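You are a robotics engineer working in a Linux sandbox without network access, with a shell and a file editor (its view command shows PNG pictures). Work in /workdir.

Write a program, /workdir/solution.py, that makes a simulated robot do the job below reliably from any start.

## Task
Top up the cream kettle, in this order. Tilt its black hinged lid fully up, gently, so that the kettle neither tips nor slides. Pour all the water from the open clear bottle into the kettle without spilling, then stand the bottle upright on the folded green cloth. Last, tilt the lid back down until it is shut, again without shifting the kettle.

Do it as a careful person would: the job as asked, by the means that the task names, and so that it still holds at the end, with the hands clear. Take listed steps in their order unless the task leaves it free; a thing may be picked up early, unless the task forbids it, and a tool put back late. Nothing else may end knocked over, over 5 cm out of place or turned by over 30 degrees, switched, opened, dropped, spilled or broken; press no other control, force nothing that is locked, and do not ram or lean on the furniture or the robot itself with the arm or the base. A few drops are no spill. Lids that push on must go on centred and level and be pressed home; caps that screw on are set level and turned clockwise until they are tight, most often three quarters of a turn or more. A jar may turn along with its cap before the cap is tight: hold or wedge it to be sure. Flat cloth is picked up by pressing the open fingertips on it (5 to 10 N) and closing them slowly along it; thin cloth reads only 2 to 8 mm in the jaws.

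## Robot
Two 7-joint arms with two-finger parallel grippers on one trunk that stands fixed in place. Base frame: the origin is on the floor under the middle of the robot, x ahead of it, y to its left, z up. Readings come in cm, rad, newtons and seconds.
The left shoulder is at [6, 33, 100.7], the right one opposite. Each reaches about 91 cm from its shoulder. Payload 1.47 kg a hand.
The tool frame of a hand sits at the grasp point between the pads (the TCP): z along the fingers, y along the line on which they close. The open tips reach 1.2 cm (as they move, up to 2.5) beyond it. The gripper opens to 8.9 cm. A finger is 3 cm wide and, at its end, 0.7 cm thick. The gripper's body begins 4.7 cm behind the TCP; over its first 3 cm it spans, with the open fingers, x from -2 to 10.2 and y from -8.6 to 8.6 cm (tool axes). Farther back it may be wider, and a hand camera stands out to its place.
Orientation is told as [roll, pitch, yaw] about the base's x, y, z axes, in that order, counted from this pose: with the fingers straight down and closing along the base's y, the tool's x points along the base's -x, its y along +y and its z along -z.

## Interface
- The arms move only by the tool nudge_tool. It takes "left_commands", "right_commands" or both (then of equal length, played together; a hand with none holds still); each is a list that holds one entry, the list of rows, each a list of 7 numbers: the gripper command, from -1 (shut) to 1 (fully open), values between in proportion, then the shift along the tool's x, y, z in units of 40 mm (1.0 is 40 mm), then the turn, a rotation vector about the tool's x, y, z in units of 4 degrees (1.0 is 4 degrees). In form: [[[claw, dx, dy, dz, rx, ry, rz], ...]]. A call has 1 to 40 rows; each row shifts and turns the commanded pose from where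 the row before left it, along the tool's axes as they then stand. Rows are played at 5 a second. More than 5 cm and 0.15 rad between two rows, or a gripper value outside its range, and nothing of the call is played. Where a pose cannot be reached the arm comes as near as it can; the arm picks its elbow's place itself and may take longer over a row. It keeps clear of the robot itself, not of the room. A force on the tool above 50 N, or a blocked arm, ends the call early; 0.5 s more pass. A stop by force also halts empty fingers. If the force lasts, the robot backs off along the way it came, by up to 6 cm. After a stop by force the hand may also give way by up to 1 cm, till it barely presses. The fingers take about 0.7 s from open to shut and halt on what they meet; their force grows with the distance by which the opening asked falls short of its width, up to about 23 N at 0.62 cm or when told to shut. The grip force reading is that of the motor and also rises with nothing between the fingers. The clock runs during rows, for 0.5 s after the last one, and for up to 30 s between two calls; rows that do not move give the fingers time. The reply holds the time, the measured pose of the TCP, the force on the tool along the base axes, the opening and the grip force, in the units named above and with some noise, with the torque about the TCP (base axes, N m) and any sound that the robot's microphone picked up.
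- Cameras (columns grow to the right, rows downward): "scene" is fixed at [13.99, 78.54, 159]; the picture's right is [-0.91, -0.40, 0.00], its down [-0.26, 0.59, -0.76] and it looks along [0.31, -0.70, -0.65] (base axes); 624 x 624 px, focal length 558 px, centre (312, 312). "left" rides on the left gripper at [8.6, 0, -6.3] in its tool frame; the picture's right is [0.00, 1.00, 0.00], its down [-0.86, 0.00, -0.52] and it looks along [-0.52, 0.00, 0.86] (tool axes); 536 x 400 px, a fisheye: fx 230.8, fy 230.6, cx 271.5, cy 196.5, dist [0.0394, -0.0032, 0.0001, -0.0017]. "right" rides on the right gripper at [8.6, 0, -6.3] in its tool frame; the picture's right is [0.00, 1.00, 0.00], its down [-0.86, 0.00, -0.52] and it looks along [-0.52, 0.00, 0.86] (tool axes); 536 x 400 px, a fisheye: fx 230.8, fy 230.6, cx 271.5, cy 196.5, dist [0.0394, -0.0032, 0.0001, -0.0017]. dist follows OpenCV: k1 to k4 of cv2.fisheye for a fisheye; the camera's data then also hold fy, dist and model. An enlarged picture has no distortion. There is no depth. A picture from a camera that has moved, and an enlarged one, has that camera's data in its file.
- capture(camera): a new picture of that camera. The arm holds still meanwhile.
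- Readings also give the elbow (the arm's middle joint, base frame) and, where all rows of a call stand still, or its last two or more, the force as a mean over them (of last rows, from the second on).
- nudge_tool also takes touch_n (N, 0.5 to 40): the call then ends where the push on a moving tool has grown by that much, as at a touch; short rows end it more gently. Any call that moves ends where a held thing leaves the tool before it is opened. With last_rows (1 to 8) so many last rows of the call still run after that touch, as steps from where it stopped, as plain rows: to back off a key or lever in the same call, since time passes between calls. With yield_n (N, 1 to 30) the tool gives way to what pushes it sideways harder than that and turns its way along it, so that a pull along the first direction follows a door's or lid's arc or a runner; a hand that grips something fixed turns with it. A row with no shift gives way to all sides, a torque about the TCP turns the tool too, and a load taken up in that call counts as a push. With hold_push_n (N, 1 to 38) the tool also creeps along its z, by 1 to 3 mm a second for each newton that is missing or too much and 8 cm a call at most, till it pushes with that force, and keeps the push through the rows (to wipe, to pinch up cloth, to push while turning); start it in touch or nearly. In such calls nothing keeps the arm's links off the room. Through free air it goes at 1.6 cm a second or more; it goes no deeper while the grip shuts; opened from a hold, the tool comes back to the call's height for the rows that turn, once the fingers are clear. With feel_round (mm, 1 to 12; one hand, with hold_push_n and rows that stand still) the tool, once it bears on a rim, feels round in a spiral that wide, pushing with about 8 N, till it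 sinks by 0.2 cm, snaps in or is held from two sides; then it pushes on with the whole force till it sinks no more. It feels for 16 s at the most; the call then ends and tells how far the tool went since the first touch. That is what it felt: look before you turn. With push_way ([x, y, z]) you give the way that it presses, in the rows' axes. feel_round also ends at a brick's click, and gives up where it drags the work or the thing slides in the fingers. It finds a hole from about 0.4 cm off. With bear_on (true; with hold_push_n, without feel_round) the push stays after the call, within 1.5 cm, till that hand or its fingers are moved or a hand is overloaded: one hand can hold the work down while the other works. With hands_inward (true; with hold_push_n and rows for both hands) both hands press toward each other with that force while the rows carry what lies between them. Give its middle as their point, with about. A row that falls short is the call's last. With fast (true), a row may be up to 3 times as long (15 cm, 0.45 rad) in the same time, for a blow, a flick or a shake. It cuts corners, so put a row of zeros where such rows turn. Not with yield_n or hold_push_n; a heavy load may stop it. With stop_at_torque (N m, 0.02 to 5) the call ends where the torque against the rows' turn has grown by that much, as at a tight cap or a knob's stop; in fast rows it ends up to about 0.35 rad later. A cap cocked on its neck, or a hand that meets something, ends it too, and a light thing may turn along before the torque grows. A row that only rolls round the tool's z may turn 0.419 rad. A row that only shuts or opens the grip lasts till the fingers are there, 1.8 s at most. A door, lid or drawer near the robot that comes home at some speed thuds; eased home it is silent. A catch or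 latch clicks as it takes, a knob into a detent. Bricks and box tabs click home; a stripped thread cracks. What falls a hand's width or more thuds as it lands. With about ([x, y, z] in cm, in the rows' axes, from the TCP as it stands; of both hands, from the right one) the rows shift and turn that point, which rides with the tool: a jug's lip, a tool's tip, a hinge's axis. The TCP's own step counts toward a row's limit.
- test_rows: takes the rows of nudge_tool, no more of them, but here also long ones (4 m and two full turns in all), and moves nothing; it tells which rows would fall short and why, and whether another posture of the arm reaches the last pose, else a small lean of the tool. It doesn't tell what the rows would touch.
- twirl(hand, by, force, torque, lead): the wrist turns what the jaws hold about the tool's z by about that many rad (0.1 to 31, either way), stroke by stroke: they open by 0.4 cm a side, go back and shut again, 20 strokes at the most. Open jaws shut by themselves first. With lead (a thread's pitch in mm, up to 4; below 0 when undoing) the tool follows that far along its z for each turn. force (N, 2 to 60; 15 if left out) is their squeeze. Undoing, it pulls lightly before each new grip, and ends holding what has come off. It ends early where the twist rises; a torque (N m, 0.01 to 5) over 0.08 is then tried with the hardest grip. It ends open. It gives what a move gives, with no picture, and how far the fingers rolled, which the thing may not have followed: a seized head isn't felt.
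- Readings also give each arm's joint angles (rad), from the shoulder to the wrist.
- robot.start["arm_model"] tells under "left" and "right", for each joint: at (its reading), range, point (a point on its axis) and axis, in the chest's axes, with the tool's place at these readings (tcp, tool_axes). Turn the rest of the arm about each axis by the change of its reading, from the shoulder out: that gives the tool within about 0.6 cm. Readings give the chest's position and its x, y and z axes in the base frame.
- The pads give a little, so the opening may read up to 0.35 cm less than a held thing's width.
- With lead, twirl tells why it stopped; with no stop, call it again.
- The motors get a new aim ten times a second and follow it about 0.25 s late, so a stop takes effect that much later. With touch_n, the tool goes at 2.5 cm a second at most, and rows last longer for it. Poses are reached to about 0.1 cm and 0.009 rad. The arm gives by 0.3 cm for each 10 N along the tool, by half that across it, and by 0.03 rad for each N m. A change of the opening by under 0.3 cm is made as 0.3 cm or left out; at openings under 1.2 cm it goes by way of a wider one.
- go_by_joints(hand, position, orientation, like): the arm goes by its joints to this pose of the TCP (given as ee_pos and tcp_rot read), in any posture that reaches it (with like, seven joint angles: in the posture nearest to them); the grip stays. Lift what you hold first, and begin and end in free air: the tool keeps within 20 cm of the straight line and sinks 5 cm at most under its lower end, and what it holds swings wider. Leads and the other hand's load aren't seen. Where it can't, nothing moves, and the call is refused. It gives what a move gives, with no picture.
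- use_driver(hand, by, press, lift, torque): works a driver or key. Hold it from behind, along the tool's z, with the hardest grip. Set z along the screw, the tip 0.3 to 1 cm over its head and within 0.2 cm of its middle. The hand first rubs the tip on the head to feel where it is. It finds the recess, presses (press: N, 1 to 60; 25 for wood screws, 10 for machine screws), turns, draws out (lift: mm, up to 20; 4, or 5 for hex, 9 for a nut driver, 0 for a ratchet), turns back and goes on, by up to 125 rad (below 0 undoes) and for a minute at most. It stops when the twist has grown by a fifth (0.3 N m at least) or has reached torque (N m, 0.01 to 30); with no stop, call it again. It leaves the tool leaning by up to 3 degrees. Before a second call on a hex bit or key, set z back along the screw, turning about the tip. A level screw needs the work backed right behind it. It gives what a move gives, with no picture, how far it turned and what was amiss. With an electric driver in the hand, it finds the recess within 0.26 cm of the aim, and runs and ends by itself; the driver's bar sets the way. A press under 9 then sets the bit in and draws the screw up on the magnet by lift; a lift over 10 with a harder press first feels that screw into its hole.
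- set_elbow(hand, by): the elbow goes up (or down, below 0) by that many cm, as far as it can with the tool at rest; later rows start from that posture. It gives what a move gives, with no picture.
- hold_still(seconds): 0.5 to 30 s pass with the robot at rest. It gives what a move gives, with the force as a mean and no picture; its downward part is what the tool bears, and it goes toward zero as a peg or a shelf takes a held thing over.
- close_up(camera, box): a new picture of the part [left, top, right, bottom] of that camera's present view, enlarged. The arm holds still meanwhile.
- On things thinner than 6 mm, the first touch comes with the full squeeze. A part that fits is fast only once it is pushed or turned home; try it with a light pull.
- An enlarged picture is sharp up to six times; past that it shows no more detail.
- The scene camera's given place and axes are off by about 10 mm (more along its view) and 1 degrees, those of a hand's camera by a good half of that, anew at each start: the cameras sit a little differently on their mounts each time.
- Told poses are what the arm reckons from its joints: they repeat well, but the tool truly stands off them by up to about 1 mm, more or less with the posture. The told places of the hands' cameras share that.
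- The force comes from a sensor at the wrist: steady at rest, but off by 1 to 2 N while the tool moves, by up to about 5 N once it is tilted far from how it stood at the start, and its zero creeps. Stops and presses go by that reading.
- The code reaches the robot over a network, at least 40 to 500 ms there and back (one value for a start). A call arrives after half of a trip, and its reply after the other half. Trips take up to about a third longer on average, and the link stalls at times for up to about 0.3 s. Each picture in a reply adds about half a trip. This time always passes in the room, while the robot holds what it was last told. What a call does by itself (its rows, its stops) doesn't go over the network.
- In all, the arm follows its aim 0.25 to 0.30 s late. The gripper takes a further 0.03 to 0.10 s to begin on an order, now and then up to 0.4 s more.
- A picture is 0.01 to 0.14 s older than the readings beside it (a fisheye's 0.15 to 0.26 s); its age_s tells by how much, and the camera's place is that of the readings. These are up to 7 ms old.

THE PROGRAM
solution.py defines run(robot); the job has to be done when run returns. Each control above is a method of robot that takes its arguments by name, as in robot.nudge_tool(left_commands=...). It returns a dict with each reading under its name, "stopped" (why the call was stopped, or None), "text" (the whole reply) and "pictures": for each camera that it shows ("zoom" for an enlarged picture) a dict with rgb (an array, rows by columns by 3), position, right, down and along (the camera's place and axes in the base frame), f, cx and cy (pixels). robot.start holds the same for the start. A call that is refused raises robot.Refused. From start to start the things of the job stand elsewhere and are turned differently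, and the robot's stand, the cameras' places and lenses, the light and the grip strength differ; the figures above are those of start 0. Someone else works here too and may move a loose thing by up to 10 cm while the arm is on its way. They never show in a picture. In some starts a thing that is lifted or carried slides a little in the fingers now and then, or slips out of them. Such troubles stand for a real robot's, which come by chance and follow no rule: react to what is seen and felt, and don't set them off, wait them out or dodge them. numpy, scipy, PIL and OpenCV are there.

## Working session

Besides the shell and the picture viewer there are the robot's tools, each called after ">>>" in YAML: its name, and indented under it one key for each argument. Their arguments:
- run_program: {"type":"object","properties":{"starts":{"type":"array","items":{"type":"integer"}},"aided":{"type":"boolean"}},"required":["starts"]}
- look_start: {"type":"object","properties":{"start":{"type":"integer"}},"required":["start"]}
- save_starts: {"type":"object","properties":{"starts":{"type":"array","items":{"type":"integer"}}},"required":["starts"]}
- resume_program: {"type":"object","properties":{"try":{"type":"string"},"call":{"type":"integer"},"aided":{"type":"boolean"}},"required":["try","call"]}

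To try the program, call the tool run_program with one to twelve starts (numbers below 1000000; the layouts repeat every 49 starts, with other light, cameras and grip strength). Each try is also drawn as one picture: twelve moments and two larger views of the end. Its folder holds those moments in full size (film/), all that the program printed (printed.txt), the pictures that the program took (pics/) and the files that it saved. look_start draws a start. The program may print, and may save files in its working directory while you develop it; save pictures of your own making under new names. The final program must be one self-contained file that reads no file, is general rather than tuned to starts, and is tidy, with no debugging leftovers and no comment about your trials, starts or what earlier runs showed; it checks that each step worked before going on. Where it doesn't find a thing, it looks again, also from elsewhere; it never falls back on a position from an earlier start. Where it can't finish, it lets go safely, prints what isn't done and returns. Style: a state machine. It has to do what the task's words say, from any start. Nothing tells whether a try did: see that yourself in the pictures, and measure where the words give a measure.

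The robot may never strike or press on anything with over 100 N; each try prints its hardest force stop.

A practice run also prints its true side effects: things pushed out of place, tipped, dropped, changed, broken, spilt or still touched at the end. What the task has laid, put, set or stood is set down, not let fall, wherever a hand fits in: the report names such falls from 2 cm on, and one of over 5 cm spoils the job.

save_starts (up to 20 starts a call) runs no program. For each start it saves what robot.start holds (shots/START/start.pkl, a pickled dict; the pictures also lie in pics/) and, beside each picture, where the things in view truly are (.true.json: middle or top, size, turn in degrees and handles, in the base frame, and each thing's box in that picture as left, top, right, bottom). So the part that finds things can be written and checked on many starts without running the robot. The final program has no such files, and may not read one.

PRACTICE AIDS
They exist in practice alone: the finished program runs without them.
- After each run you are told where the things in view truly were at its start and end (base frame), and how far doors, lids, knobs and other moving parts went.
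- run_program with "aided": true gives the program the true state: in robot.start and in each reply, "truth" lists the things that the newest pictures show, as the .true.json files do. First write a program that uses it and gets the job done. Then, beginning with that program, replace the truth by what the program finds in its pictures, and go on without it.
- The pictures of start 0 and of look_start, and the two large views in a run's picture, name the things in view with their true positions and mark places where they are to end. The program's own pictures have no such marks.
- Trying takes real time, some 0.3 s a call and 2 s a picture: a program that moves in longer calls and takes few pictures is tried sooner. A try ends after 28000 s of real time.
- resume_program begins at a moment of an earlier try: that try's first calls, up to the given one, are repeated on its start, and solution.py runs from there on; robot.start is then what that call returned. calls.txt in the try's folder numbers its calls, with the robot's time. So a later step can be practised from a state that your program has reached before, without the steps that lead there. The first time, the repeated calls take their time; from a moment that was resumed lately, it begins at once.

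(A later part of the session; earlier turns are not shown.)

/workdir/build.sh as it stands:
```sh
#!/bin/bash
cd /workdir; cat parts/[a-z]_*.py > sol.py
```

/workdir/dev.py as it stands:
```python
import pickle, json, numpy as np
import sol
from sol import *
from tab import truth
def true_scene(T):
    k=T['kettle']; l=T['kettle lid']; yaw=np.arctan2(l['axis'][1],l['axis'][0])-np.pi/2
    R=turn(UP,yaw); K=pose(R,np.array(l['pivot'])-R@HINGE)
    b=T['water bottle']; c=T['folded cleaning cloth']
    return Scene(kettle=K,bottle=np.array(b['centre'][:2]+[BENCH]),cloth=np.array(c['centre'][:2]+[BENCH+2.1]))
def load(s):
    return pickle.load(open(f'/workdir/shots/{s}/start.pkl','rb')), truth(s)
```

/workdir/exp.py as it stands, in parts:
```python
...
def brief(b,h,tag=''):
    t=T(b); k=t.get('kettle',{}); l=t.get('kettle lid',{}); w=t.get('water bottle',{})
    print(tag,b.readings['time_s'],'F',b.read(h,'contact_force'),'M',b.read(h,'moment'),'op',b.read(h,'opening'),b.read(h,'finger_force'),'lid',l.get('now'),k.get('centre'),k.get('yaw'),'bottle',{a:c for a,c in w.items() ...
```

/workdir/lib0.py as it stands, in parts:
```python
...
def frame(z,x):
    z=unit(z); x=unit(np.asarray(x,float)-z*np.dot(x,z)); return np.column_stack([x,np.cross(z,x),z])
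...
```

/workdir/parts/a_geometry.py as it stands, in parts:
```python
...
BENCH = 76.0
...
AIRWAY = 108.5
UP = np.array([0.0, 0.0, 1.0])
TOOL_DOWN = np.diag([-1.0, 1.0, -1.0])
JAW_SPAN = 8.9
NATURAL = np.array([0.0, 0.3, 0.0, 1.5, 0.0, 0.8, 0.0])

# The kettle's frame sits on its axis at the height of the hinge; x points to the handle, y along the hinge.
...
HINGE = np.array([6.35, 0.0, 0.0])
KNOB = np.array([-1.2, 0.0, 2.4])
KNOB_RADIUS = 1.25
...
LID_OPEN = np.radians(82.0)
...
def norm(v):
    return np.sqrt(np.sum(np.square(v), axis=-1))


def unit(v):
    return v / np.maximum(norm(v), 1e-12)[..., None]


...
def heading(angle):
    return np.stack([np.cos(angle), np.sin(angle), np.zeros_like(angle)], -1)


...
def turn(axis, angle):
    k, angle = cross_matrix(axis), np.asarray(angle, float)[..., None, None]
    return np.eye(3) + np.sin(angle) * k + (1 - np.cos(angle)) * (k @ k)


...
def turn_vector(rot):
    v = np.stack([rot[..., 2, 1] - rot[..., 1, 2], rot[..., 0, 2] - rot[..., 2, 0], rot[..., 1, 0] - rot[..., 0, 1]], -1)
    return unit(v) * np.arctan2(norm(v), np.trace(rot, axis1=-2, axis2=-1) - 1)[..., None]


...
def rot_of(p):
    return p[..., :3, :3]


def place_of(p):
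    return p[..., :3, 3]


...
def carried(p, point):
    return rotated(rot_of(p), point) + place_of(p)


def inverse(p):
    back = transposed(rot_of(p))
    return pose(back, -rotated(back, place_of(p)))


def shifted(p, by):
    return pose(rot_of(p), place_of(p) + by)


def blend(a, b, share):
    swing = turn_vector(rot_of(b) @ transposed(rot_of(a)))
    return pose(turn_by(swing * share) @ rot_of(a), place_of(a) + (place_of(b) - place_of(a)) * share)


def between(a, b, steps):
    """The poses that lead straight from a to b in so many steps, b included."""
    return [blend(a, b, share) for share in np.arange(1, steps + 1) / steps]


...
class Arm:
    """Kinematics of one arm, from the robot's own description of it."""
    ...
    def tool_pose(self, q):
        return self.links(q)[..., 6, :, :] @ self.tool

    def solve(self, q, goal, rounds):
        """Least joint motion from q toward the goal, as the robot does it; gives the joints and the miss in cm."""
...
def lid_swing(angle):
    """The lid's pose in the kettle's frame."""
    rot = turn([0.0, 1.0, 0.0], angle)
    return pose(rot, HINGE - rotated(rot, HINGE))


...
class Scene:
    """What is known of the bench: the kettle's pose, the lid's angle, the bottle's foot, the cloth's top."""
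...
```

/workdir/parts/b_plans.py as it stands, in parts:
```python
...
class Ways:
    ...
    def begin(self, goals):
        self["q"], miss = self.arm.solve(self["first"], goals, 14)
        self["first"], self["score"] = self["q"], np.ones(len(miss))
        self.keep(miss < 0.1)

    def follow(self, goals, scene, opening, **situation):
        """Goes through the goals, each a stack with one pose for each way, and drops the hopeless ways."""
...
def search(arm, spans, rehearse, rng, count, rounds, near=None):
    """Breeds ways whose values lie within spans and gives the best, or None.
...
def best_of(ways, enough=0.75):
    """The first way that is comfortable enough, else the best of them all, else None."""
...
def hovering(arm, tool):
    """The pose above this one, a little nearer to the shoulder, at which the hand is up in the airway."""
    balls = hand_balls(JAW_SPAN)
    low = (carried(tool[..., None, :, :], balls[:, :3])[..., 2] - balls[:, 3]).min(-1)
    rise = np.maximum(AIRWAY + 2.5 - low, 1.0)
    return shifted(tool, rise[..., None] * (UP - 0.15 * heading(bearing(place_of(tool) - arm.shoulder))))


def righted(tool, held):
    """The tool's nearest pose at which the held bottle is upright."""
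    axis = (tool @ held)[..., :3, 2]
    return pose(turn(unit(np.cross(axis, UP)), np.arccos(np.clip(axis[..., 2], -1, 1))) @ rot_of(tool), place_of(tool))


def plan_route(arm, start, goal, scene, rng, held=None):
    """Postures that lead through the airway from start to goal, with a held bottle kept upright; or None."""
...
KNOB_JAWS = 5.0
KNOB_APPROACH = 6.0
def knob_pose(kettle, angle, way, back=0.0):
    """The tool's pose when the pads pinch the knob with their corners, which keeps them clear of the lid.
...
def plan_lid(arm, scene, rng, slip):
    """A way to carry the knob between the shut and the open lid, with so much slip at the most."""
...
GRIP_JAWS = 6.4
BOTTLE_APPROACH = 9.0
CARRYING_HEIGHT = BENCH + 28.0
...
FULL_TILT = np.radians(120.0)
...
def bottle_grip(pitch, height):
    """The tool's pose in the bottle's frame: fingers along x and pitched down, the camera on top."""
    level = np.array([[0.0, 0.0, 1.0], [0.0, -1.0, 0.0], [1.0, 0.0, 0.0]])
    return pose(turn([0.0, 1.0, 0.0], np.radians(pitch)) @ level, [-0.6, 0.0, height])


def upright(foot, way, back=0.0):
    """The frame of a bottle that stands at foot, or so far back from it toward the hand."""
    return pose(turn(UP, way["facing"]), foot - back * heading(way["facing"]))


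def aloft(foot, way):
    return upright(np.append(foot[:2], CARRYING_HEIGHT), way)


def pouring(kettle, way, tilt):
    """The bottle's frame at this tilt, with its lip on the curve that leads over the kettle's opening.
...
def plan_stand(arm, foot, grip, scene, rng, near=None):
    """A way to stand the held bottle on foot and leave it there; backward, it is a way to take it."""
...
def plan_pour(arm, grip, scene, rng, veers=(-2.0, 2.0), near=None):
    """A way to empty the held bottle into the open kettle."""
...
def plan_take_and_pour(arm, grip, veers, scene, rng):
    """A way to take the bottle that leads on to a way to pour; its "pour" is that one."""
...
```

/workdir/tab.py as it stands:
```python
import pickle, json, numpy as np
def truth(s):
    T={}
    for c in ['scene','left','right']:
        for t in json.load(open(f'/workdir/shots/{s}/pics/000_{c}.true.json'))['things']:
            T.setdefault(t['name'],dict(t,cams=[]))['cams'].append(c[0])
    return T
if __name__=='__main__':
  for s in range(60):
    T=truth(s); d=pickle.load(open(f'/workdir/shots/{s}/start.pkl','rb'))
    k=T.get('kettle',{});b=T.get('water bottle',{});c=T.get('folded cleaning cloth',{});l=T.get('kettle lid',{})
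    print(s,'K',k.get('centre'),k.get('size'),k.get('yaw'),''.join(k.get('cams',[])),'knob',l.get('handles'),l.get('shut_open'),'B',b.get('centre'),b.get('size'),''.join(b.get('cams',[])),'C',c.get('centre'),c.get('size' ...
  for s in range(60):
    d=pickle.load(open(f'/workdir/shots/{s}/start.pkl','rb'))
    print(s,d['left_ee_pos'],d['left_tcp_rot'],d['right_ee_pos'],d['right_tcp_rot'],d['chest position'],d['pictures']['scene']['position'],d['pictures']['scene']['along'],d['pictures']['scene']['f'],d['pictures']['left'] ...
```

```bash
cd /workdir; df -h . | tail -1; cat > parts/c_body.py <<'EOF'


# ------------------------------------------------------------------------------------------------
# Moving and feeling
# ------------------------------------------------------------------------------------------------

class Trouble(Exception):
    """A step has not gone as it should."""


def other(hand):
    return HANDS[1 - HANDS.index(hand)]


def paced(start, goals, stride, swing):
    """Evenly timed poses from start through the goals, with a soft start and a soft end."""
    corners = [start, *goals]
    efforts = [max(norm(place_of(b) - place_of(a)) / stride, norm(turn_vector(rot_of(inverse(a) @ b))) / swing, 1e-6)
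               for a, b in zip(corners, corners[1:])]
    marks = np.concatenate([[0.0], np.cumsum(efforts)])
    count = int(np.ceil(marks[-1])) + (3 if marks[-1] > 1 else 0)
    speeds = np.minimum(np.minimum(np.arange(1, count + 1), np.arange(count, 0, -1)), 4.0)
    out = []
    for at in np.interp(np.cumsum(speeds) / speeds.sum() * marks[-1], marks, np.arange(len(marks))):
        leg = min(int(at), len(goals) - 1)
        out.append(blend(corners[leg], corners[leg + 1], at - leg))
    return out


class Body:
    """The two arms, moved by poses instead of rows."""

    def __init__(self, robot):
        self.robot = robot
        self.readings = dict(robot.start)
        self.arms = {hand: Arm(hand, robot.start) for hand in HANDS}
        self.claws = dict.fromkeys(HANDS, 1.0)

    def read(self, hand, name):
        return np.array(self.readings[f"{hand}_{name}"], float)

    def joints(self, hand):
        return self.read(hand, "joint angles")

    def opening(self, hand):
        return float(self.read(hand, "opening"))

    def tool(self, hand):
        return pose(Rotation.from_euler("xyz", self.read(hand, "tcp_rot")).as_matrix() @ TOOL_DOWN,
                    self.read(hand, "ee_pos"))

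    def balls(self, hand):
        limb, palm, _ = self.arms[hand].balls(self.joints(hand), self.opening(hand))
        return np.concatenate([limb[0], palm[0]]), np.concatenate([limb[1], palm[1]])

    def note(self, reply):
        """Keeps the reply's readings; tells whether the call ran to its end."""
        self.readings.update(reply)
        return not reply["stopped"]

    def rest(self, seconds):
        self.note(self.robot.hold_still(seconds=seconds))

    def force(self, hand, seconds=0.6):
        """The mean force on the resting tool."""
        self.rest(seconds)
        return self.read(hand, "mean force")

    def play(self, hand, start, poses, **options):
        """Plays one row for each pose; tells whether nothing stopped them. A call that breaks off is taken up again."""
        breaks = 0
        while poses:
            steps = [inverse(a) @ b for a, b in zip([start, *poses], poses[:ROWS_IN_A_CALL])]
            rows = [[self.claws[hand], *(place_of(step) / 4.0).tolist(), *(np.degrees(turn_vector(rot_of(step))) / 4.0).tolist()]
                    for step in steps]
            try:
                if not self.note(self.robot.nudge_tool(**{f"{hand}_commands": [rows]}, **options)):
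                    return False
                start, poses = poses[len(rows) - 1], poses[len(rows):]
            except self.robot.Refused as refusal:
                breaks += 1
                self.rest(1.0)
                if breaks > 2:
                    raise Trouble(f"the {hand} hand's move was refused: {refusal}") from refusal
                start = self.tool(hand)
                poses = poses[int(np.argmin([distance(start, p) for p in poses[:len(rows)]])):]
        return True

    def glide(self, hand, goals, stride=2.5, swing=0.09, **options):
        """Goes through the goals on straight lines, so many cm and rad in a row."""
        start = self.tool(hand)
        if not self.play(hand, start, paced(start, goals, stride, swing), **options):
            raise Trouble(f"the {hand} hand was stopped: {self.readings['stopped']}")
        if distance(self.tool(hand), goals[-1]) > 1.0:
            raise Trouble(f"the {hand} hand fell short of its aim")

    def jaws(self, hand, opening, rows=1):
        """Sets the jaws, in so many rows; gives the opening they come to."""
        claws = np.linspace(self.claws[hand], 2 * opening / JAW_SPAN - 1, rows + 1)[1:].tolist()
        self.claws[hand] = claws[-1]
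        self.note(self.robot.nudge_tool(**{f"{hand}_commands": [[[claw] + [0.0] * 6 for claw in claws + claws[-1:]]]}))
        return self.opening(hand)

    def hop(self, hand, q):
        """Goes by the joints to a posture; tells whether the robot took the order."""
        tool = self.arms[hand].tool_pose(q)
        angles = Rotation.from_matrix(rot_of(tool) @ TOOL_DOWN).as_euler("xyz")
        try:
            reply = self.robot.go_by_joints(hand=hand, position=place_of(tool).tolist(), orientation=angles.tolist(),
                                            like=q.tolist())
        except self.robot.Refused:
            self.rest(0.5)
            return False
        if not self.note(reply):
            raise Trouble(f"the {hand} arm was stopped: {reply['stopped']}")
        return True

    def follow_route(self, hand, route):
        """Goes along the postures in hops so short that the robot has no other way to choose."""
        at, stride = -1, 0.45
        while at < len(route) - 1:
            ahead = at + 1
            while ahead + 1 < len(route) and np.abs(route[ahead + 1] - self.joints(hand)).max() < stride:
                ahead += 1
            if self.hop(hand, route[ahead]):
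                at = ahead
            elif ahead > at + 1:
                stride /= 2
            else:
                self.glide(hand, [self.arms[hand].tool_pose(route[ahead])])
                at = ahead
EOF
cat > parts/d_views.py <<'EOF'


# ------------------------------------------------------------------------------------------------
# Pictures
# ------------------------------------------------------------------------------------------------

CAMERAS = ("left", "right", "scene")


def camera_pose(picture):
    axes = np.column_stack([picture["right"], picture["down"], picture["along"]])
    return pose(Rotation.from_matrix(axes).as_matrix(), picture["position"])


@dataclass
class View:
    """One picture with its camera. The camera sits on a carrier; its mount's error is a pose in the carrier's frame."""
    camera: str
    picture: dict
    carrier: np.ndarray
    arms: tuple
    error: np.ndarray = field(default_factory=pose)

    @property
    def pose(self):
        return self.carrier @ self.error @ inverse(self.carrier) @ camera_pose(self.picture)

    def project(self, points):
        p, lens = carried(inverse(self.pose), points), self.picture
        radius = np.maximum(norm(p[..., :2]), 1e-9)
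        angle = np.arctan2(radius, p[..., 2])
        if "dist" in lens:
            bent = np.minimum(angle, 1.5) * np.polyval([*lens["dist"][::-1], 1.0], np.minimum(angle, 1.5) ** 2)
        else:
            bent = np.tan(np.minimum(angle, 1.5))
        return p[..., :2] * (bent / radius)[..., None] * [lens["f"], lens.get("fy", lens["f"])] + [lens["cx"], lens["cy"]]


class Cameras:
    """Takes pictures and knows how each camera truly sits on its mount."""

    def __init__(self, body):
        self.body = body
        self.lenses = body.robot.start["pictures"]
        self.errors = dict.fromkeys(CAMERAS, pose())
        self.mounts = {camera: inverse(self.carrier(camera)) @ camera_pose(self.lenses[camera]) for camera in CAMERAS}

    def carrier(self, camera):
        return self.body.tool(camera) if camera in HANDS else camera_pose(self.lenses[camera])

    def view(self, camera, picture):
        arms = tuple(np.concatenate(part) for part in zip(*(self.body.balls(hand) for hand in HANDS)))
        return View(camera, picture, self.carrier(camera), arms, self.errors[camera])

    def wide(self, camera):
        return self.view(camera, self.body.robot.capture(camera=camera)["pictures"][camera])

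    def close(self, camera, middle, radius):
        """A picture that a ball of this radius fills, or None where the camera doesn't face it."""
        placed, lens = self.carrier(camera) @ self.mounts[camera], self.lenses[camera]
        now = dict(lens, position=place_of(placed), right=placed[:3, 0], down=placed[:3, 1], along=placed[:3, 2])
        spot, size = self.view(camera, now).project(middle), np.array(lens["rgb"].shape[1::-1])
        if np.any(spot < 0) or np.any(spot > size):
            return None
        half = max(lens["f"] * np.arctan2(radius, norm(middle - place_of(placed))), size[0] / 12)
        if half > 150:
            return self.wide(camera)
        spot = np.clip(spot, half, size - half)
        box = [int(edge) for edge in (*(spot - half), *(spot + half))]
        return self.view(camera, self.body.robot.close_up(camera=camera, box=box)["pictures"]["zoom"])

    def all_close(self, middle, radius):
        return [view for view in (self.close(camera, middle, radius) for camera in CAMERAS) if view]

    def aimed(self, hand, eye, target, roll=0.0):
        """The tool's pose at which its camera looks from eye at target."""
        along = unit(target - eye)
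        right = unit(np.cross(along, UP + [0.3, 0.0, 0.0]))
        return pose(np.column_stack([right, np.cross(along, right), along]) @ turn(UP, roll), eye) @ inverse(self.mounts[hand])
EOF
python - <<'EOF'
p='/workdir/parts/a_geometry.py'; s=open(p).read()
s=s.replace('''def blend(a, b, share):''','''def distance(a, b):
    """How far apart two poses are, a turn counted by what it moves at 10 cm."""
    return norm(place_of(a) - place_of(b)) + 10 * norm(turn_vector(rot_of(inverse(a) @ b)))


def blend(a, b, share):''')
s=s.replace("JAW_SPAN = 8.9\n","JAW_SPAN = 8.9\nROWS_IN_A_CALL = 25\n")
open(p,'w').write(s)
p='/workdir/parts/b_plans.py'; s=open(p).read()
s=s.replace('''def righted(tool, held):''','''def plan_posture(arm, goal, scene, rng, near=None):
    """A way whose first posture has the empty hand at goal, up in the airway."""
    def rehearse(ways):
        ways.begin(goal)
        ways.follow([goal], scene, JAW_SPAN, floor=AIRWAY)
        return 0.0

    return search(arm, {}, rehearse, rng, 150, 2, near)


def righted(tool, held):''')
open(p,'w').write(s)
EOF
cat > parts/z_job.py <<'EOF'


# ------------------------------------------------------------------------------------------------
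# The job
# ------------------------------------------------------------------------------------------------

LID_IS_UP = np.radians(78.5)
LID_IS_SHUT = np.radians(4.0)
# Where the right camera stands, what it looks at and how it is rolled; the left one mirrors this.
SURVEY = (((46.0, -30.0, 126.0), (56.0, -18.0, BENCH), -1.0), ((54.0, -14.0, 130.0), (58.0, -8.0, BENCH), 0.7))
PARKED = ((30.0, -56.0, 138.0), (54.0, -12.0, BENCH), 0.0)


class State(Enum):
    SURVEY = "survey the bench"
    LOOK = "look at what is left to do"
    RAISE_LID = "tilt the lid up"
    TAKE = "take the bottle"
    POUR = "pour the water into the kettle"
    STAND = "stand the bottle down"
    LOWER_LID = "tilt the lid shut"
    RECOVER = "get clear"
    DONE = "done"


class Job:
    """The state machine: each step does its part, checks it and names the next state."""

    def __init__(self, robot):
        self.body = Body(robot)
        self.cameras = Cameras(self.body)
        self.eyes = Eyes(self.cameras)
        self.rng = np.random.default_rng(0)
        self.scene = Scene()
        self.poured = False
        self.hold = None
        self.way_out = None

    def run(self):
        steps = {State.SURVEY: self.survey, State.LOOK: self.look, State.RAISE_LID: self.raise_lid, State.TAKE: self.take,
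                 State.POUR: self.pour, State.STAND: self.stand, State.LOWER_LID: self.lower_lid, State.RECOVER: self.recover}
        state, tries = State.SURVEY, Counter()
        while state is not State.DONE:
            tries[state] += 1
            if tries[state] > (20 if state in (State.LOOK, State.RECOVER) else 5):
                return print(f"Not finished: could not {state.value}.")
            print(f"{self.body.readings['time_s']:.0f} s: {state.value}")
            try:
                state = steps[state]()
            except Trouble as trouble:
                print(f"  {trouble}")
                state = State.RECOVER

    # Getting about

    def surroundings(self, hand):
        return replace(self.scene, idle_arm=self.body.balls(other(hand)))

    def travel(self, hand, goal):
        """Brings the arm to a posture by way of the airway."""
        arm, held = self.body.arms[hand], inverse(self.hold["grip"]) if self.hold and self.hold["hand"] == hand else None
        route = plan_route(arm, self.body.joints(hand), goal, self.surroundings(hand), self.rng, held)
        if route is None:
            raise Trouble(f"no clear route for the {hand} arm")
        self.body.follow_route(hand, route)
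        trace("route", hand, goal, self.body.joints(hand))

    def point_camera(self, hand, eye, target, roll):
        mirror = np.array([1.0, -self.body.arms[hand].side, 1.0])
        goal = self.cameras.aimed(hand, eye * mirror, target * mirror, roll * mirror[1])
        if distance(self.body.tool(hand), goal) > 1.5:
            way = plan_posture(self.body.arms[hand], goal, self.surroundings(hand), self.rng)
            if way is None:
                raise Trouble(f"the {hand} camera can't get to its place")
            self.travel(hand, way["first"])

    def park(self, hand):
        self.point_camera(hand, *PARKED)

    def parked_scenes(self):
        for hand in HANDS:
            self.park(hand)
        return {hand: self.surroundings(hand) for hand in HANDS}

    def get_clear(self):
        """Leaves the thing at which a hand is, by the way that was noted for it."""
        if self.way_out:
            hand, opening, off = self.way_out
            self.body.jaws(hand, opening, rows=8)
            self.body.glide(hand, [off], stride=0.7)
            self.way_out = hand, opening, hovering(self.body.arms[hand], off)
            self.body.glide(hand, [self.way_out[2]], stride=1.5)
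            self.way_out = None

    # The states

    def survey(self):
        views = [self.cameras.view(camera, self.cameras.lenses[camera]) for camera in CAMERAS]
        for hand in HANDS:
            self.park(hand)
        for hand in HANDS:
            for viewpoint in (*SURVEY, PARKED):
                self.point_camera(hand, *viewpoint)
                views.append(self.cameras.wide(hand))
        self.eyes.calibrate(views + [self.cameras.wide("scene")])
        return State.LOOK

    def look(self):
        for hand in HANDS:
            self.park(hand)
        self.scene = self.eyes.everything()
        if not self.poured:
            return State.TAKE if self.scene.lid > LID_IS_UP else State.RAISE_LID
        if norm(self.scene.bottle[:2] - self.scene.cloth[:2]) > 4.5:
            return State.TAKE
        return State.LOWER_LID if self.scene.lid > LID_IS_SHUT else State.DONE

    def raise_lid(self):
        return self.tilt_lid(LID_OPEN)

    def lower_lid(self):
        return self.tilt_lid(0.0)

    def tilt_lid(self, goal):
        body, scenes = self.body, self.parked_scenes()
        way = best_of(plan_lid(body.arms[hand], scenes[hand], self.rng, slip) for slip in (0.0, 1.2) for hand in HANDS[::-1])
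        if way is None:
            raise Trouble("the lid's knob is out of reach")
        hand, planned = way["hand"], self.scene
        trace("lid way", way)
        body.jaws(hand, KNOB_JAWS)
        ends = ["shut", "open"] if planned.lid < LID_OPEN / 2 else ["open", "shut"]
        zero = ForceZero(body, hand)
        for end in ends[::-1]:
            self.travel(hand, way[end])
            zero.sample()
        for back in (KNOB_APPROACH, 0.0):
            self.scene = self.eyes.kettle(self.scene)
            if distance(self.scene.kettle, planned.kettle) > 1.5:
                raise Trouble("the kettle is no longer where it was")
            self.way_out = hand, KNOB_JAWS, knob_pose(self.scene.kettle, self.scene.lid, way, KNOB_APPROACH)
            body.glide(hand, [knob_pose(self.scene.kettle, self.scene.lid, way, back)], stride=0.5, touch_n=6.0)
        zero.sample()
        if abs(body.jaws(hand, 0.0, rows=10) - 2 * KNOB_RADIUS + 0.15) > 0.4:
            raise Trouble("the fingers have not found the knob")
        self.swing_lid(way, goal, zero)
        self.get_clear()
        return State.LOOK

    def swing_lid(self, way, goal, zero):
        """Carries the knob round the hinge in short steps, giving way to what it feels, until the lid meets its stop."""
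        body, hand, kettle = self.body, way["hand"], self.scene.kettle
        start, sense = self.scene.lid, np.sign(goal - self.scene.lid)
        angles = [*np.linspace(start, goal - sense * 0.045, 21), *(goal + sense * np.radians([-1.6, -0.8, 0.0, 0.6, 1.2, 1.8]))]
        aim, given = body.tool(hand), np.zeros(3)
        for angle in angles:
            goal_pose = shifted(knob_pose(kettle, angle, way), given)
            self.way_out = hand, KNOB_JAWS, shifted(knob_pose(kettle, angle, way, KNOB_APPROACH), given)
            if not body.play(hand, aim, between(aim, goal_pose, 3)):
                raise Trouble("the lid's swing was stopped")
            aim, push = goal_pose, zero.push()
            forward = sense * unit(np.cross(kettle[:3, 1], carried(kettle @ lid_swing(angle), KNOB) - carried(kettle, HINGE)))
            trace("swing", np.degrees(angle), push, push @ forward, given)
            if body.opening(hand) < 1.8:
                raise Trouble("the knob has slipped from the fingers")
            given = given + GIVE * push
            if norm(given) > 1.0:
                raise Trouble("the lid does not go the way it should")
            if abs(angle - goal) < 0.04 and push @ forward < -1.6:
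                break
        body.play(hand, aim, [shifted(aim, 1.5 * GIVE * push)])

    def take(self):
        body, scenes = self.body, self.parked_scenes()
        if self.poured:
            ways = (plan_shift(body.arms[hand], bottle_grip(*grip), scenes[hand], self.rng) for grip in GRIPS for hand in HANDS)
        else:
            ways = (plan_take_and_pour(body.arms[hand], bottle_grip(*grip), veers, scenes[hand], self.rng)
                    for grip in GRIPS for hand in HANDS for veers in ((-2.0, 0.0), (0.0, 2.0)))
        way = best_of(ways)
        if way is None:
            raise Trouble("no way to take the bottle")
        hand, grip, planned = way["hand"], way["grip"], self.scene.bottle
        trace("take way", way)
        body.jaws(hand, JAW_SPAN)
        self.travel(hand, way["hover"])
        for back in (BOTTLE_APPROACH, 0.0):
            self.scene = self.eyes.bottle(self.scene)
            if norm(self.scene.bottle - planned) > 1.5:
                raise Trouble("the bottle is no longer where it was")
            self.way_out = hand, JAW_SPAN, upright(self.scene.bottle, way, BOTTLE_APPROACH) @ grip
            body.glide(hand, [upright(self.scene.bottle, way, back) @ grip], stride=0.5, touch_n=4.0)
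        foot, bare = self.scene.bottle, body.force(hand, 1.5)
        if abs(body.jaws(hand, 0.0, rows=12) - GRIP_JAWS + 0.2) > 0.5:
            raise Trouble("the fingers have not found the bottle")
        self.hold, self.way_out = dict(way, origin=foot), None
        self.scene = replace(self.scene, bottle=None)
        body.glide(hand, [upright(foot + 2.0 * UP, way) @ grip], stride=0.4)
        self.hold["weight"] = bare[2] - body.force(hand, 1.5)[2]
        trace("weight", self.hold["weight"])
        body.glide(hand, [aloft(foot, way) @ grip], stride=1.5)
        return State.STAND if self.poured else State.POUR

    def pour(self):
        body, hand, grip, way = self.body, self.hold["hand"], self.hold["grip"], self.hold["pour"]
        self.travel(hand, way["ready"])
        planned, self.scene = self.scene, self.eyes.kettle(self.scene)
        if distance(self.scene.kettle, planned.kettle) > 1.5:
            raise Trouble("the kettle is no longer where it was")

        def tilt(start, end, rate):
            tilts = np.radians(np.linspace(start, end, int(abs(end - start) / 5) + 1))
            body.glide(hand, [pouring(self.scene.kettle, way, at) @ grip for at in tilts], 1.2, np.radians(rate) / 5)

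        full = body.force(hand, 2.0)
        tilt(0, 55, 12.0)
        self.eyes.held(self.hold)
        tilt(55, np.degrees(FULL_TILT), 4.0)
        trace("poured", body.force(hand, 3.0), body.force(hand, 2.0), body.joints(hand), way["first"])
        self.eyes.held(self.hold)
        tilt(np.degrees(FULL_TILT), 0, 15.0)
        trace("lighter", body.force(hand, 2.0)[2] - full[2], self.hold["weight"])
        self.poured = True
        return State.STAND

    def stand(self):
        body, hand, grip = self.body, self.hold["hand"], self.hold["grip"]
        arm = body.arms[hand]
        self.scene = self.eyes.cloth(self.scene)
        for foot, near in product((self.scene.cloth, self.hold["origin"]), (body.joints(hand), None)):
            way = plan_stand(arm, foot, grip, self.surroundings(hand), self.rng, near)
            if way and plan_route(arm, body.joints(hand), way["first"], self.surroundings(hand), self.rng, inverse(grip)) is not None:
                break
        else:
            raise Trouble("no way to stand the bottle down")
        trace("stand way", way, foot)
        self.travel(hand, way["first"])
        planned = self.scene.cloth
        body.glide(hand, [upright(foot + 5.0 * UP, way) @ grip], stride=1.5)
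        self.scene = self.eyes.cloth(self.scene)
        self.eyes.held(self.hold)
        if norm(self.scene.cloth - planned) > 1.5:
            raise Trouble("the cloth is no longer where it was")
        start = body.tool(hand)
        if body.play(hand, start, between(start, upright(foot - 2.0 * UP, way) @ grip, 50), touch_n=2.5):
            raise Trouble("the bottle has not touched down")
        self.way_out = hand, JAW_SPAN, shifted(body.tool(hand), -BOTTLE_APPROACH * heading(way["facing"]))
        self.hold, self.scene = None, replace(self.scene, bottle=foot)
        self.get_clear()
        return State.LOOK

    def recover(self):
        self.get_clear()
        if self.hold and self.body.opening(self.hold["hand"]) < 4:
            hand, self.hold = self.hold["hand"], None
            self.body.jaws(hand, JAW_SPAN)
            self.body.glide(hand, [hovering(self.body.arms[hand], self.body.tool(hand))])
        if self.hold:
            hand = self.hold["hand"]
            self.body.glide(hand, [shifted(self.body.tool(hand), UP * max(0.1, CARRYING_HEIGHT - place_of(self.body.tool(hand) @ inverse(self.hold["grip"]))[2]))])
            if not self.poured:
                self.hold["pour"] = plan_pour(self.body.arms[hand], self.hold["grip"], self.surroundings(hand), self.rng, near=self.hold["pour"]["first"])
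            return State.STAND if self.poured else State.POUR
        return State.LOOK


def run(robot):
    Job(robot).run()
EOF
cat >> parts/b_plans.py <<'EOF'


def plan_shift(arm, grip, scene, rng):
    """A way to take the bottle that leads on to standing it on the cloth."""
    stand = plan_stand(arm, scene.cloth, grip, scene, rng)
    take = stand and plan_stand(arm, scene.bottle, grip, scene, rng, near=stand["first"])
    if not take or plan_route(arm, take["first"], stand["first"], replace(scene, bottle=None), rng, inverse(grip)) is None:
        return None
    return dict(take, grip=grip, score=min(take["score"], stand["score"]), merit=min(take["merit"], stand["merit"]))
EOF
cat >> parts/c_body.py <<'EOF'


GIVE = 0.014


class ForceZero:
    """The force sensor's zero, which shifts as the tool tilts: a weight that isn't there, and an offset in the tool."""

    def __init__(self, body, hand):
        self.body, self.hand, self.samples = body, hand, []

    def terms(self):
        return np.hstack([np.eye(3), rot_of(self.body.tool(self.hand))])

    def sample(self):
        """Notes the force on the free tool."""
        self.samples.append((self.body.force(self.hand, 1.5), self.terms()))

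    def push(self):
        """The force that something now puts on the tool."""
        forces, terms = (np.concatenate(part) for part in zip(*self.samples))
        zero = np.linalg.solve(terms.T @ terms + np.diag([0.3, 0.3, 0.003, 0.01, 0.01, 0.003]), terms.T @ forces)
        return self.body.force(self.hand) - self.terms() @ zero
EOF
sed -i '1s/.*/from collections import Counter\nfrom dataclasses import dataclass, field, replace\nfrom enum import Enum\nfrom itertools import combinations, product/' parts/a_geometry.py
cat > aided.py <<'EOF'
"""Development harness: logging robot, true-state eyes."""
import pickle, numpy as np, cv2
import sol
from sol import *
from dev import true_scene
D=np.degrees
class Log:
    def __init__(s,robot): s.r=robot; s.start=robot.start; s.Refused=robot.Refused; s.log=[]; s.truth={}; s.note(robot.start); s.looks=[]
    def note(s,rep):
        now={t['name']:t for t in rep.get('truth',[])}
        for n,t in now.items():
            if n in s.truth and n in('kettle','folded cleaning cloth','water bottle') and norm(np.array(t['centre'])-s.truth[n]['centre'])>0.45 and not (n=='water bottle' and JOB and JOB[0].hold): print('   [truth]',rep.get('time_s'),n,'moved',s.truth[n]['centre'],'->',t['centre'],t.get('tilt'))
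        s.truth.update(now)
    def __getattr__(s,n):
        f=getattr(s.r,n)
        def g(**k):
            try: rep=f(**k)
            except s.Refused as e: print('   [refused]',n,str(e)[:100]); raise
            s.note(rep); s.log.append((n,k,{a:b for a,b in rep.items() if a not in('pictures',)})); return rep
        return g
    def save(s): pickle.dump(s.log,open('log.pkl','wb')); pickle.dump(s.looks,open('looks.pkl','wb'))
JOB=[]
def pack(v): return dict(camera=v.camera,carrier=v.carrier,arms=v.arms,error=v.error,picture=dict(v.picture,rgb=cv2.imencode('.png',np.ascontiguousarray(v.picture['rgb']))[1]))
def unpack(d): return View(d['camera'],dict(d['picture'],rgb=cv2.imdecode(d['picture']['rgb'],1)),d['carrier'],d['arms'],d['error'])
def record(robot,kind,views,**extra):
    robot.looks.append(dict(kind=kind,views=[pack(v) for v in views],truth=dict(robot.truth),time=JOB[0].body.readings['time_s'],**extra))
class TrueEyes:
    def __init__(s,cameras): s.c=cameras; s.r=cameras.body.robot
    def true(s):
        sc=true_scene(s.r.truth); sc.lid=np.radians(s.r.truth['kettle lid']['now']); sc.bottle[2]=s.r.truth['water bottle']['foot_top_z'][0]; return sc
    def got(s,kind,views,**e): s.c.body.rest(0.5); record(s.r,kind,views,**e); return s.true()
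    def calibrate(s,views): s.got('calibrate',views)
    def everything(s):
        sc=s.got('wide',[s.c.wide(c) for c in CAMERAS]); s.kettle(sc); return s.true()
    def kettle(s,sc):
        t=s.got('kettle',s.c.all_close(place_of(sc.kettle)-4*UP,17.)); return replace(sc,kettle=t.kettle,lid=t.lid)
    def bottle(s,sc): return replace(sc,bottle=s.got('bottle',s.c.all_close(sc.bottle+13*UP,14.)).bottle)
    def cloth(s,sc): return replace(sc,cloth=s.got('cloth',[s.c.wide(c) for c in CAMERAS]).cloth)
    def held(s,hold):
        b=s.c.body.tool(hold['hand'])@inverse(hold['grip']); s.got('held',s.c.all_close(carried(b,15*UP),14.),frame=b,hand=hold['hand'])
def fmt(x):
    if isinstance(x,dict): return '{'+' '.join(f'{k}:{fmt(v)}' for k,v in x.items() if k in('hand','score','spin','lean','slip','facing','veer','wary','pour'))+'}'
    if isinstance(x,str): return x
    return str(np.round(x,2))
def trace(*a):
    t=JOB[0].body.robot.truth; extra=''
    if a[0]=='route' and np.abs(a[2]-a[3]).max()<0.15: return
    if a[0]=='swing' and t: extra=f"lid {t['kettle lid']['now']} {t['kettle']['centre']} {t['kettle']['yaw']} {t['kettle']['tilt']}"
    print('   ',*map(fmt,a),extra)
def run(robot,true_eyes=True):
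    robot=Log(robot); sol.trace=trace
    if true_eyes: sol.Eyes=TrueEyes
    try:
        JOB.append(Job(robot)); JOB[0].run()
    finally: robot.save()
EOF
./build.sh; cat > solution.py <<'EOF'
import sys; sys.path.insert(0,'/workdir')
import aided
def run(robot): aided.run(robot)
EOF
python -c "import aided"
```

```text
/dev/vda        252G  1.7G   80G   3% /
```

>>> run_program:
  starts: [9]
  aided: true

```text
start 9: the program ran to its end; ended at 556 s after 332 calls; force stops 0; side effects: none; picture: runs/022_start9/film.png
truly, at the start (base frame, cm): kettle lid middle [68.3, -25.7, 95.9], turned to -0.0 degrees (shut 0.0, open 82.0); water bottle middle [66.5, -3.3, 86.6], turned -85.0 degrees; kettle middle [68.4, -22.9, 85.8], turned 89.0 degrees; folded cleaning cloth middle [58.8, 25.5, 77.0], turned -45.0 degrees
truly, at the end (base frame, cm): kettle lid middle [68.4, -25.7, 95.9], turned to -0.0 degrees (shut 0.0, open 82.0); water bottle middle [59.1, 25.6, 88.7], turned -23.0 degrees; kettle middle [68.4, -22.9, 85.8], turned 91.0 degrees; folded cleaning cloth middle [58.8, 25.5, 77.0], turned -45.0 degrees
truly, parts that move: kettle lid turns from 0 (shut) to 82 (open) degrees: -0 at the start, -0 to 82 on the way, -0 at the end; kettle switch turns from 0 (shut) to 14 (open) degrees: -0 at the start, -0 to -0 on the way, 0 at the end
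07 -0.49] [ 0.48  0.11 -0.5   1.61  0.24  1.07 -0.48] 
    swing 81.9 [-0.18 -0.9  -5.44] -0.02 [0. 0. 0.] lid 82.0 [68.5, -22.9, 85.9] 90.0 1
    swing 77.93 [ 0.05  0.39 -8.7 ] -1.23 [-0.   -0.01 -0.08] lid 77.9 [68.5, -22.9, 85.9] 90.0 1
    swing 73.97 [ 0.42  1.98 -6.31] -2.15 [-0.   -0.01 -0.2 ] lid 73.3 [68.4, -22.9, 85.8] 90.0 0
    swing 70.0 [ 0.21  1.48 -6.48] -1.21 [ 0.    0.02 -0.29] lid 69.5 [68.4, -22.9, 85.8] 90.0 0
    swing 66.04 [-0.93  0.5  -0.8 ] -0.41 [ 0.01  0.04 -0.38] lid 65.8 [68.4, -23.0, 85.8] 91.0 0
    swing 62.07 [-0.32  0.26  2.92] -0.78 [-0.01  0.05 -0.39] lid 61.6 [68.4, -23.0, 85.8] 91.0 0
    swing 58.1 [-0.04  0.15  1.17] -0.43 [-0.01  0.05 -0.35] lid 58.0 [68.4, -23.0, 85.8] 91.0 0
    swing 54.14 [-0.38  0.32  0.54] -0.48 [-0.01  0.05 -0.33] lid 54.0 [68.4, -23.0, 85.8] 91.0 0
    swing 50.17 [-0.4  -0.18  0.55] -0.04 [-0.02  0.06 -0.32] lid 49.8 [68.4, -23.0, 85.8] 91.0 0
    swing 46.21 [-0.24 -0.14  0.46] -0.08 [-0.02  0.06 -0.32] lid 45.9 [68.4, -23.0, 85.8] 91.0 0
    swing 42.24 [0.81 0.05 0.46] -0.27 [-0.03  0.05 -0.31] lid 41.6 [68.4, -23.0, 85.8] 91.0 0
    swing 38.27 [-0.72  0.17  0.37] -0.35 [-0.01  0.05 -0.3 ] lid 37.9 [68.4, -23.0, 85.8] 91.0 0
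    swing 34.31 [-0.25  0.1   0.31] -0.28 [-0.02  0.06 -0.3 ] lid 33.8 [68.4, -23.0, 85.8] 91.0 0
    swing 30.34 [-0.48  0.34  0.35] -0.49 [-0.03  0.06 -0.29] lid 29.9 [68.4, -23.0, 85.8] 91.0 0
    swing 26.37 [-0.46  0.26  0.07] -0.23 [-0.03  0.06 -0.29] lid 25.9 [68.4, -23.0, 85.8] 91.0 0
    swing 22.41 [-0.28 -0.1   0.43] -0.27 [-0.04  0.07 -0.29] lid 22.0 [68.4, -23.0, 85.8] 91.0 0
    swing 18.44 [-0.55 -0.56 -0.21] 0.5 [-0.04  0.07 -0.28] lid 18.0 [68.4, -22.9, 85.8] 91.0 0
    swing 14.48 [2.11 0.3  0.49] -0.57 [-0.05  0.06 -0.28] lid 14.0 [68.4, -22.9, 85.8] 91.0 0
    swing 10.51 [ 0.19 -0.08  0.57] -0.46 [-0.02  0.06 -0.28] lid 10.0 [68.4, -22.9, 85.8] 91.0 0
    swing 6.54 [0.24 0.02 0.48] -0.44 [-0.02  0.06 -0.27] lid 6.2 [68.4, -22.9, 85.8] 91.0 0
    swing 2.58 [ 0.2  -0.26  0.2 ] -0.1 [-0.02  0.06 -0.26] lid 2.1 [68.4, -22.9, 85.8] 91.0 0
    swing 1.6 [ 0.03 -0.37 -0.88] 0.96 [-0.01  0.06 -0.26] lid 1.0 [68.4, -22.9, 85.8] 91.0 0
    swing 0.8 [-0.19 -1.2   0.02] 0.36 [-0.01  0.05 -0.27] lid 0.3 [68.4, -22.9, 85.8] 91.0 0
    swing 0.0 [-0.09 -0.7   1.49] -1.21 [-0.02  0.04 -0.27] lid -0.0 [68.4, -22.9, 85.8] 91.0 0
    swing -0.6 [-3.07 -0.03  2.54] -2.43 [-0.02  0.03 -0.25] lid -0.0 [68.4, -22.9, 85.8] 91.0 0
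547 s: look at what is left to do
```

```bash
cd /workdir; head -58 runs/022_start9/printed.txt | cut -c1-170
```

```text
0 s: survey the bench
60 s: look at what is left to do
66 s: tilt the lid up
    lid way {spin:2.01 lean:0.46 slip:0.0 score:1.0 hand:right} 
    swing 0.0 [-0.91  2.65  1.76] 2.48 [0. 0. 0.] lid -0.0 [68.5, -22.9, 85.8] 89.0 0
    swing 3.97 [0.64 2.62 0.16] 1.12 [-0.01  0.04  0.02] lid 3.7 [68.5, -22.9, 85.8] 89.0 0
    swing 7.94 [-0.88  0.21 -0.67] -0.51 [-0.    0.07  0.03] lid 7.8 [68.5, -23.0, 85.8] 90.0 0
    swing 11.91 [-0.33 -0.17 -0.39] -0.43 [-0.02  0.08  0.02] lid 11.6 [68.5, -23.0, 85.8] 89.0 0
    swing 15.88 [-0.69  0.01 -0.39] -0.32 [-0.02  0.07  0.01] lid 15.7 [68.5, -23.0, 85.8] 89.0 0
    swing 19.86 [-0.48 -0.1   0.12] 0.03 [-0.03  0.07  0.01] lid 19.5 [68.5, -23.0, 85.8] 89.0 0
    swing 23.83 [-0.99 -0.23 -0.3 ] -0.38 [-0.04  0.07  0.01] lid 23.6 [68.5, -23.0, 85.8] 90.0 0
    swing 27.8 [ 0.03 -0.25 -0.09] -0.24 [-0.05  0.07  0.  ] lid 27.5 [68.5, -23.0, 85.8] 89.0 0
    swing 31.77 [ 0.38 -0.46  0.06] -0.3 [-0.05  0.07  0.  ] lid 31.5 [68.5, -23.1, 85.8] 89.0 0
    swing 35.74 [ 0.01 -1.16 -0.89] -1.46 [-0.05  0.06  0.  ] lid 35.4 [68.5, -23.1, 85.8] 89.0 0
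    swing 39.71 [-0.5  -0.22  0.04] -0.17 [-0.05  0.04 -0.01] lid 39.3 [68.5, -23.1, 85.8] 89.0 0
    swing 43.68 [-1.05  0.37 -0.14] 0.25 [-0.05  0.04 -0.01] lid 43.2 [68.4, -23.1, 85.8] 89.0 0
    swing 47.65 [ 0.38  0.18 -1.33] -0.39 [-0.07  0.05 -0.01] lid 46.9 [68.4, -23.1, 85.8] 89.0 0
    swing 51.62 [-0.98 -0.1  -0.17] -0.16 [-0.06  0.05 -0.03] lid 51.1 [68.4, -23.1, 85.8] 89.0 0
    swing 55.6 [ 0.84 -0.91  1.12] -0.54 [-0.08  0.05 -0.03] lid 55.2 [68.4, -23.0, 85.8] 89.0 0
    swing 59.57 [-0.74 -0.43  0.14] -0.4 [-0.06  0.03 -0.02] lid 59.1 [68.4, -23.0, 85.8] 90.0 0
    swing 63.54 [-1.99 -0.34 -2.52] -0.74 [-0.07  0.03 -0.01] lid 62.9 [68.4, -23.0, 85.8] 90.0 0
    swing 67.51 [-0.69 -0.06 -0.24] -0.09 [-0.1   0.02 -0.05] lid 66.7 [68.4, -23.0, 85.8] 90.0 0
    swing 71.48 [ 1.36 -0.34 -0.26] -0.33 [-0.11  0.02 -0.05] lid 70.9 [68.4, -23.0, 85.8] 90.0 0
    swing 75.45 [-0.37 -0.26 -0.13] -0.26 [-0.09  0.02 -0.06] lid 74.8 [68.4, -23.0, 85.8] 90.0 0
    swing 79.42 [-0.63 -0.01 -0.54] 0.05 [-0.1   0.01 -0.06] lid 78.7 [68.4, -23.0, 85.8] 90.0 0
    swing 80.4 [-0.13 -0.13  0.15] -0.15 [-0.11  0.01 -0.07] lid 79.5 [68.4, -23.0, 85.8] 90.0 0
    swing 81.2 [-0.44 -0.01 -0.19] 0.02 [-0.11  0.01 -0.06] lid 80.3 [68.4, -23.0, 85.8] 90.0 0
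    swing 82.0 [-0.49  0.04 -0.27] 0.08 [-0.11  0.01 -0.07] lid 81.0 [68.4, -23.0, 85.8] 90.0 0
    swing 82.6 [-0.42 -0.08 -0.19] -0.05 [-0.12  0.01 -0.07] lid 81.7 [68.4, -23.0, 85.8] 90.0 0
    swing 83.2 [-1.33 -1.5   0.19] -1.52 [-0.13  0.01 -0.07] lid 82.0 [68.4, -23.0, 85.8] 90.0 0
    swing 83.8 [ 0.19 -0.26  0.55] -0.36 [-0.15 -0.01 -0.07] lid 82.0 [68.4, -22.9, 85.8] 91.0 0
196 s: look at what is left to do
209 s: take the bottle
    take way {facing:-0.19 score:1.0 hand:right pour:{facing:1.61 veer:-1.57 wary:0.09 score:1.0 hand:right}} 
    weight 1.88 
273 s: pour the water into the kettle
    poured [ 3.05 -1.48 -4.69] [ 3.06 -1.54 -4.74] [-0.49  0.72  0.17  1.43  1.24  2.12 -0.08] [-0.48  0.72  0.15  1.43  1.25  2.12 -0.07] 
    lighter 0.83 1.88 
356 s: stand the bottle down
    stand way {facing:0.89 score:1.0 hand:right} [58.8 25.5 78.1] 
404 s: look at what is left to do
422 s: tilt the lid shut
    lid way {spin:1.96 lean:0.41 slip:0.0 score:1.0 hand:right} 
    route right [ 0.63  0.12 -0.65  1.61  0.26  1.07 -0.49] [ 0.48  0.11 -0.5   1.61  0.24  1.07 -0.48] 
    swing 81.9 [-0.18 -0.9  -5.44] -0.02 [0. 0. 0.] lid 82.0 [68.5, -22.9, 85.9] 90.0 1
    swing 77.93 [ 0.05  0.39 -8.7 ] -1.23 [-0.   -0.01 -0.08] lid 77.9 [68.5, -22.9, 85.9] 90.0 1
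    swing 73.97 [ 0.42  1.98 -6.31] -2.15 [-0.   -0.01 -0.2 ] lid 73.3 [68.4, -22.9, 85.8] 90.0 0
    swing 70.0 [ 0.21  1.48 -6.48] -1.21 [ 0.    0.02 -0.29] lid 69.5 [68.4, -22.9, 85.8] 90.0 0
    swing 66.04 [-0.93  0.5  -0.8 ] -0.41 [ 0.01  0.04 -0.38] lid 65.8 [68.4, -23.0, 85.8] 91.0 0
    swing 62.07 [-0.32  0.26  2.92] -0.78 [-0.01  0.05 -0.39] lid 61.6 [68.4, -23.0, 85.8] 91.0 0
    swing 58.1 [-0.04  0.15  1.17] -0.43 [-0.01  0.05 -0.35] lid 58.0 [68.4, -23.0, 85.8] 91.0 0
    swing 54.14 [-0.38  0.32  0.54] -0.48 [-0.01  0.05 -0.33] lid 54.0 [68.4, -23.0, 85.8] 91.0 0
    swing 50.17 [-0.4  -0.18  0.55] -0.04 [-0.02  0.06 -0.32] lid 49.8 [68.4, -23.0, 85.8] 91.0 0
    swing 46.21 [-0.24 -0.14  0.46] -0.08 [-0.02  0.06 -0.32] lid 45.9 [68.4, -23.0, 85.8] 91.0 0
    swing 42.24 [0.81 0.05 0.46] -0.27 [-0.03  0.05 -0.31] lid 41.6 [68.4, -23.0, 85.8] 91.0 0
    swing 38.27 [-0.72  0.17  0.37] -0.35 [-0.01  0.05 -0.3 ] lid 37.9 [68.4, -23.0, 85.8] 91.0 0
    swing 34.31 [-0.25  0.1   0.31] -0.28 [-0.02  0.06 -0.3 ] lid 33.8 [68.4, -23.0, 85.8] 91.0 0
    swing 30.34 [-0.48  0.34  0.35] -0.49 [-0.03  0.06 -0.29] lid 29.9 [68.4, -23.0, 85.8] 91.0 0
```

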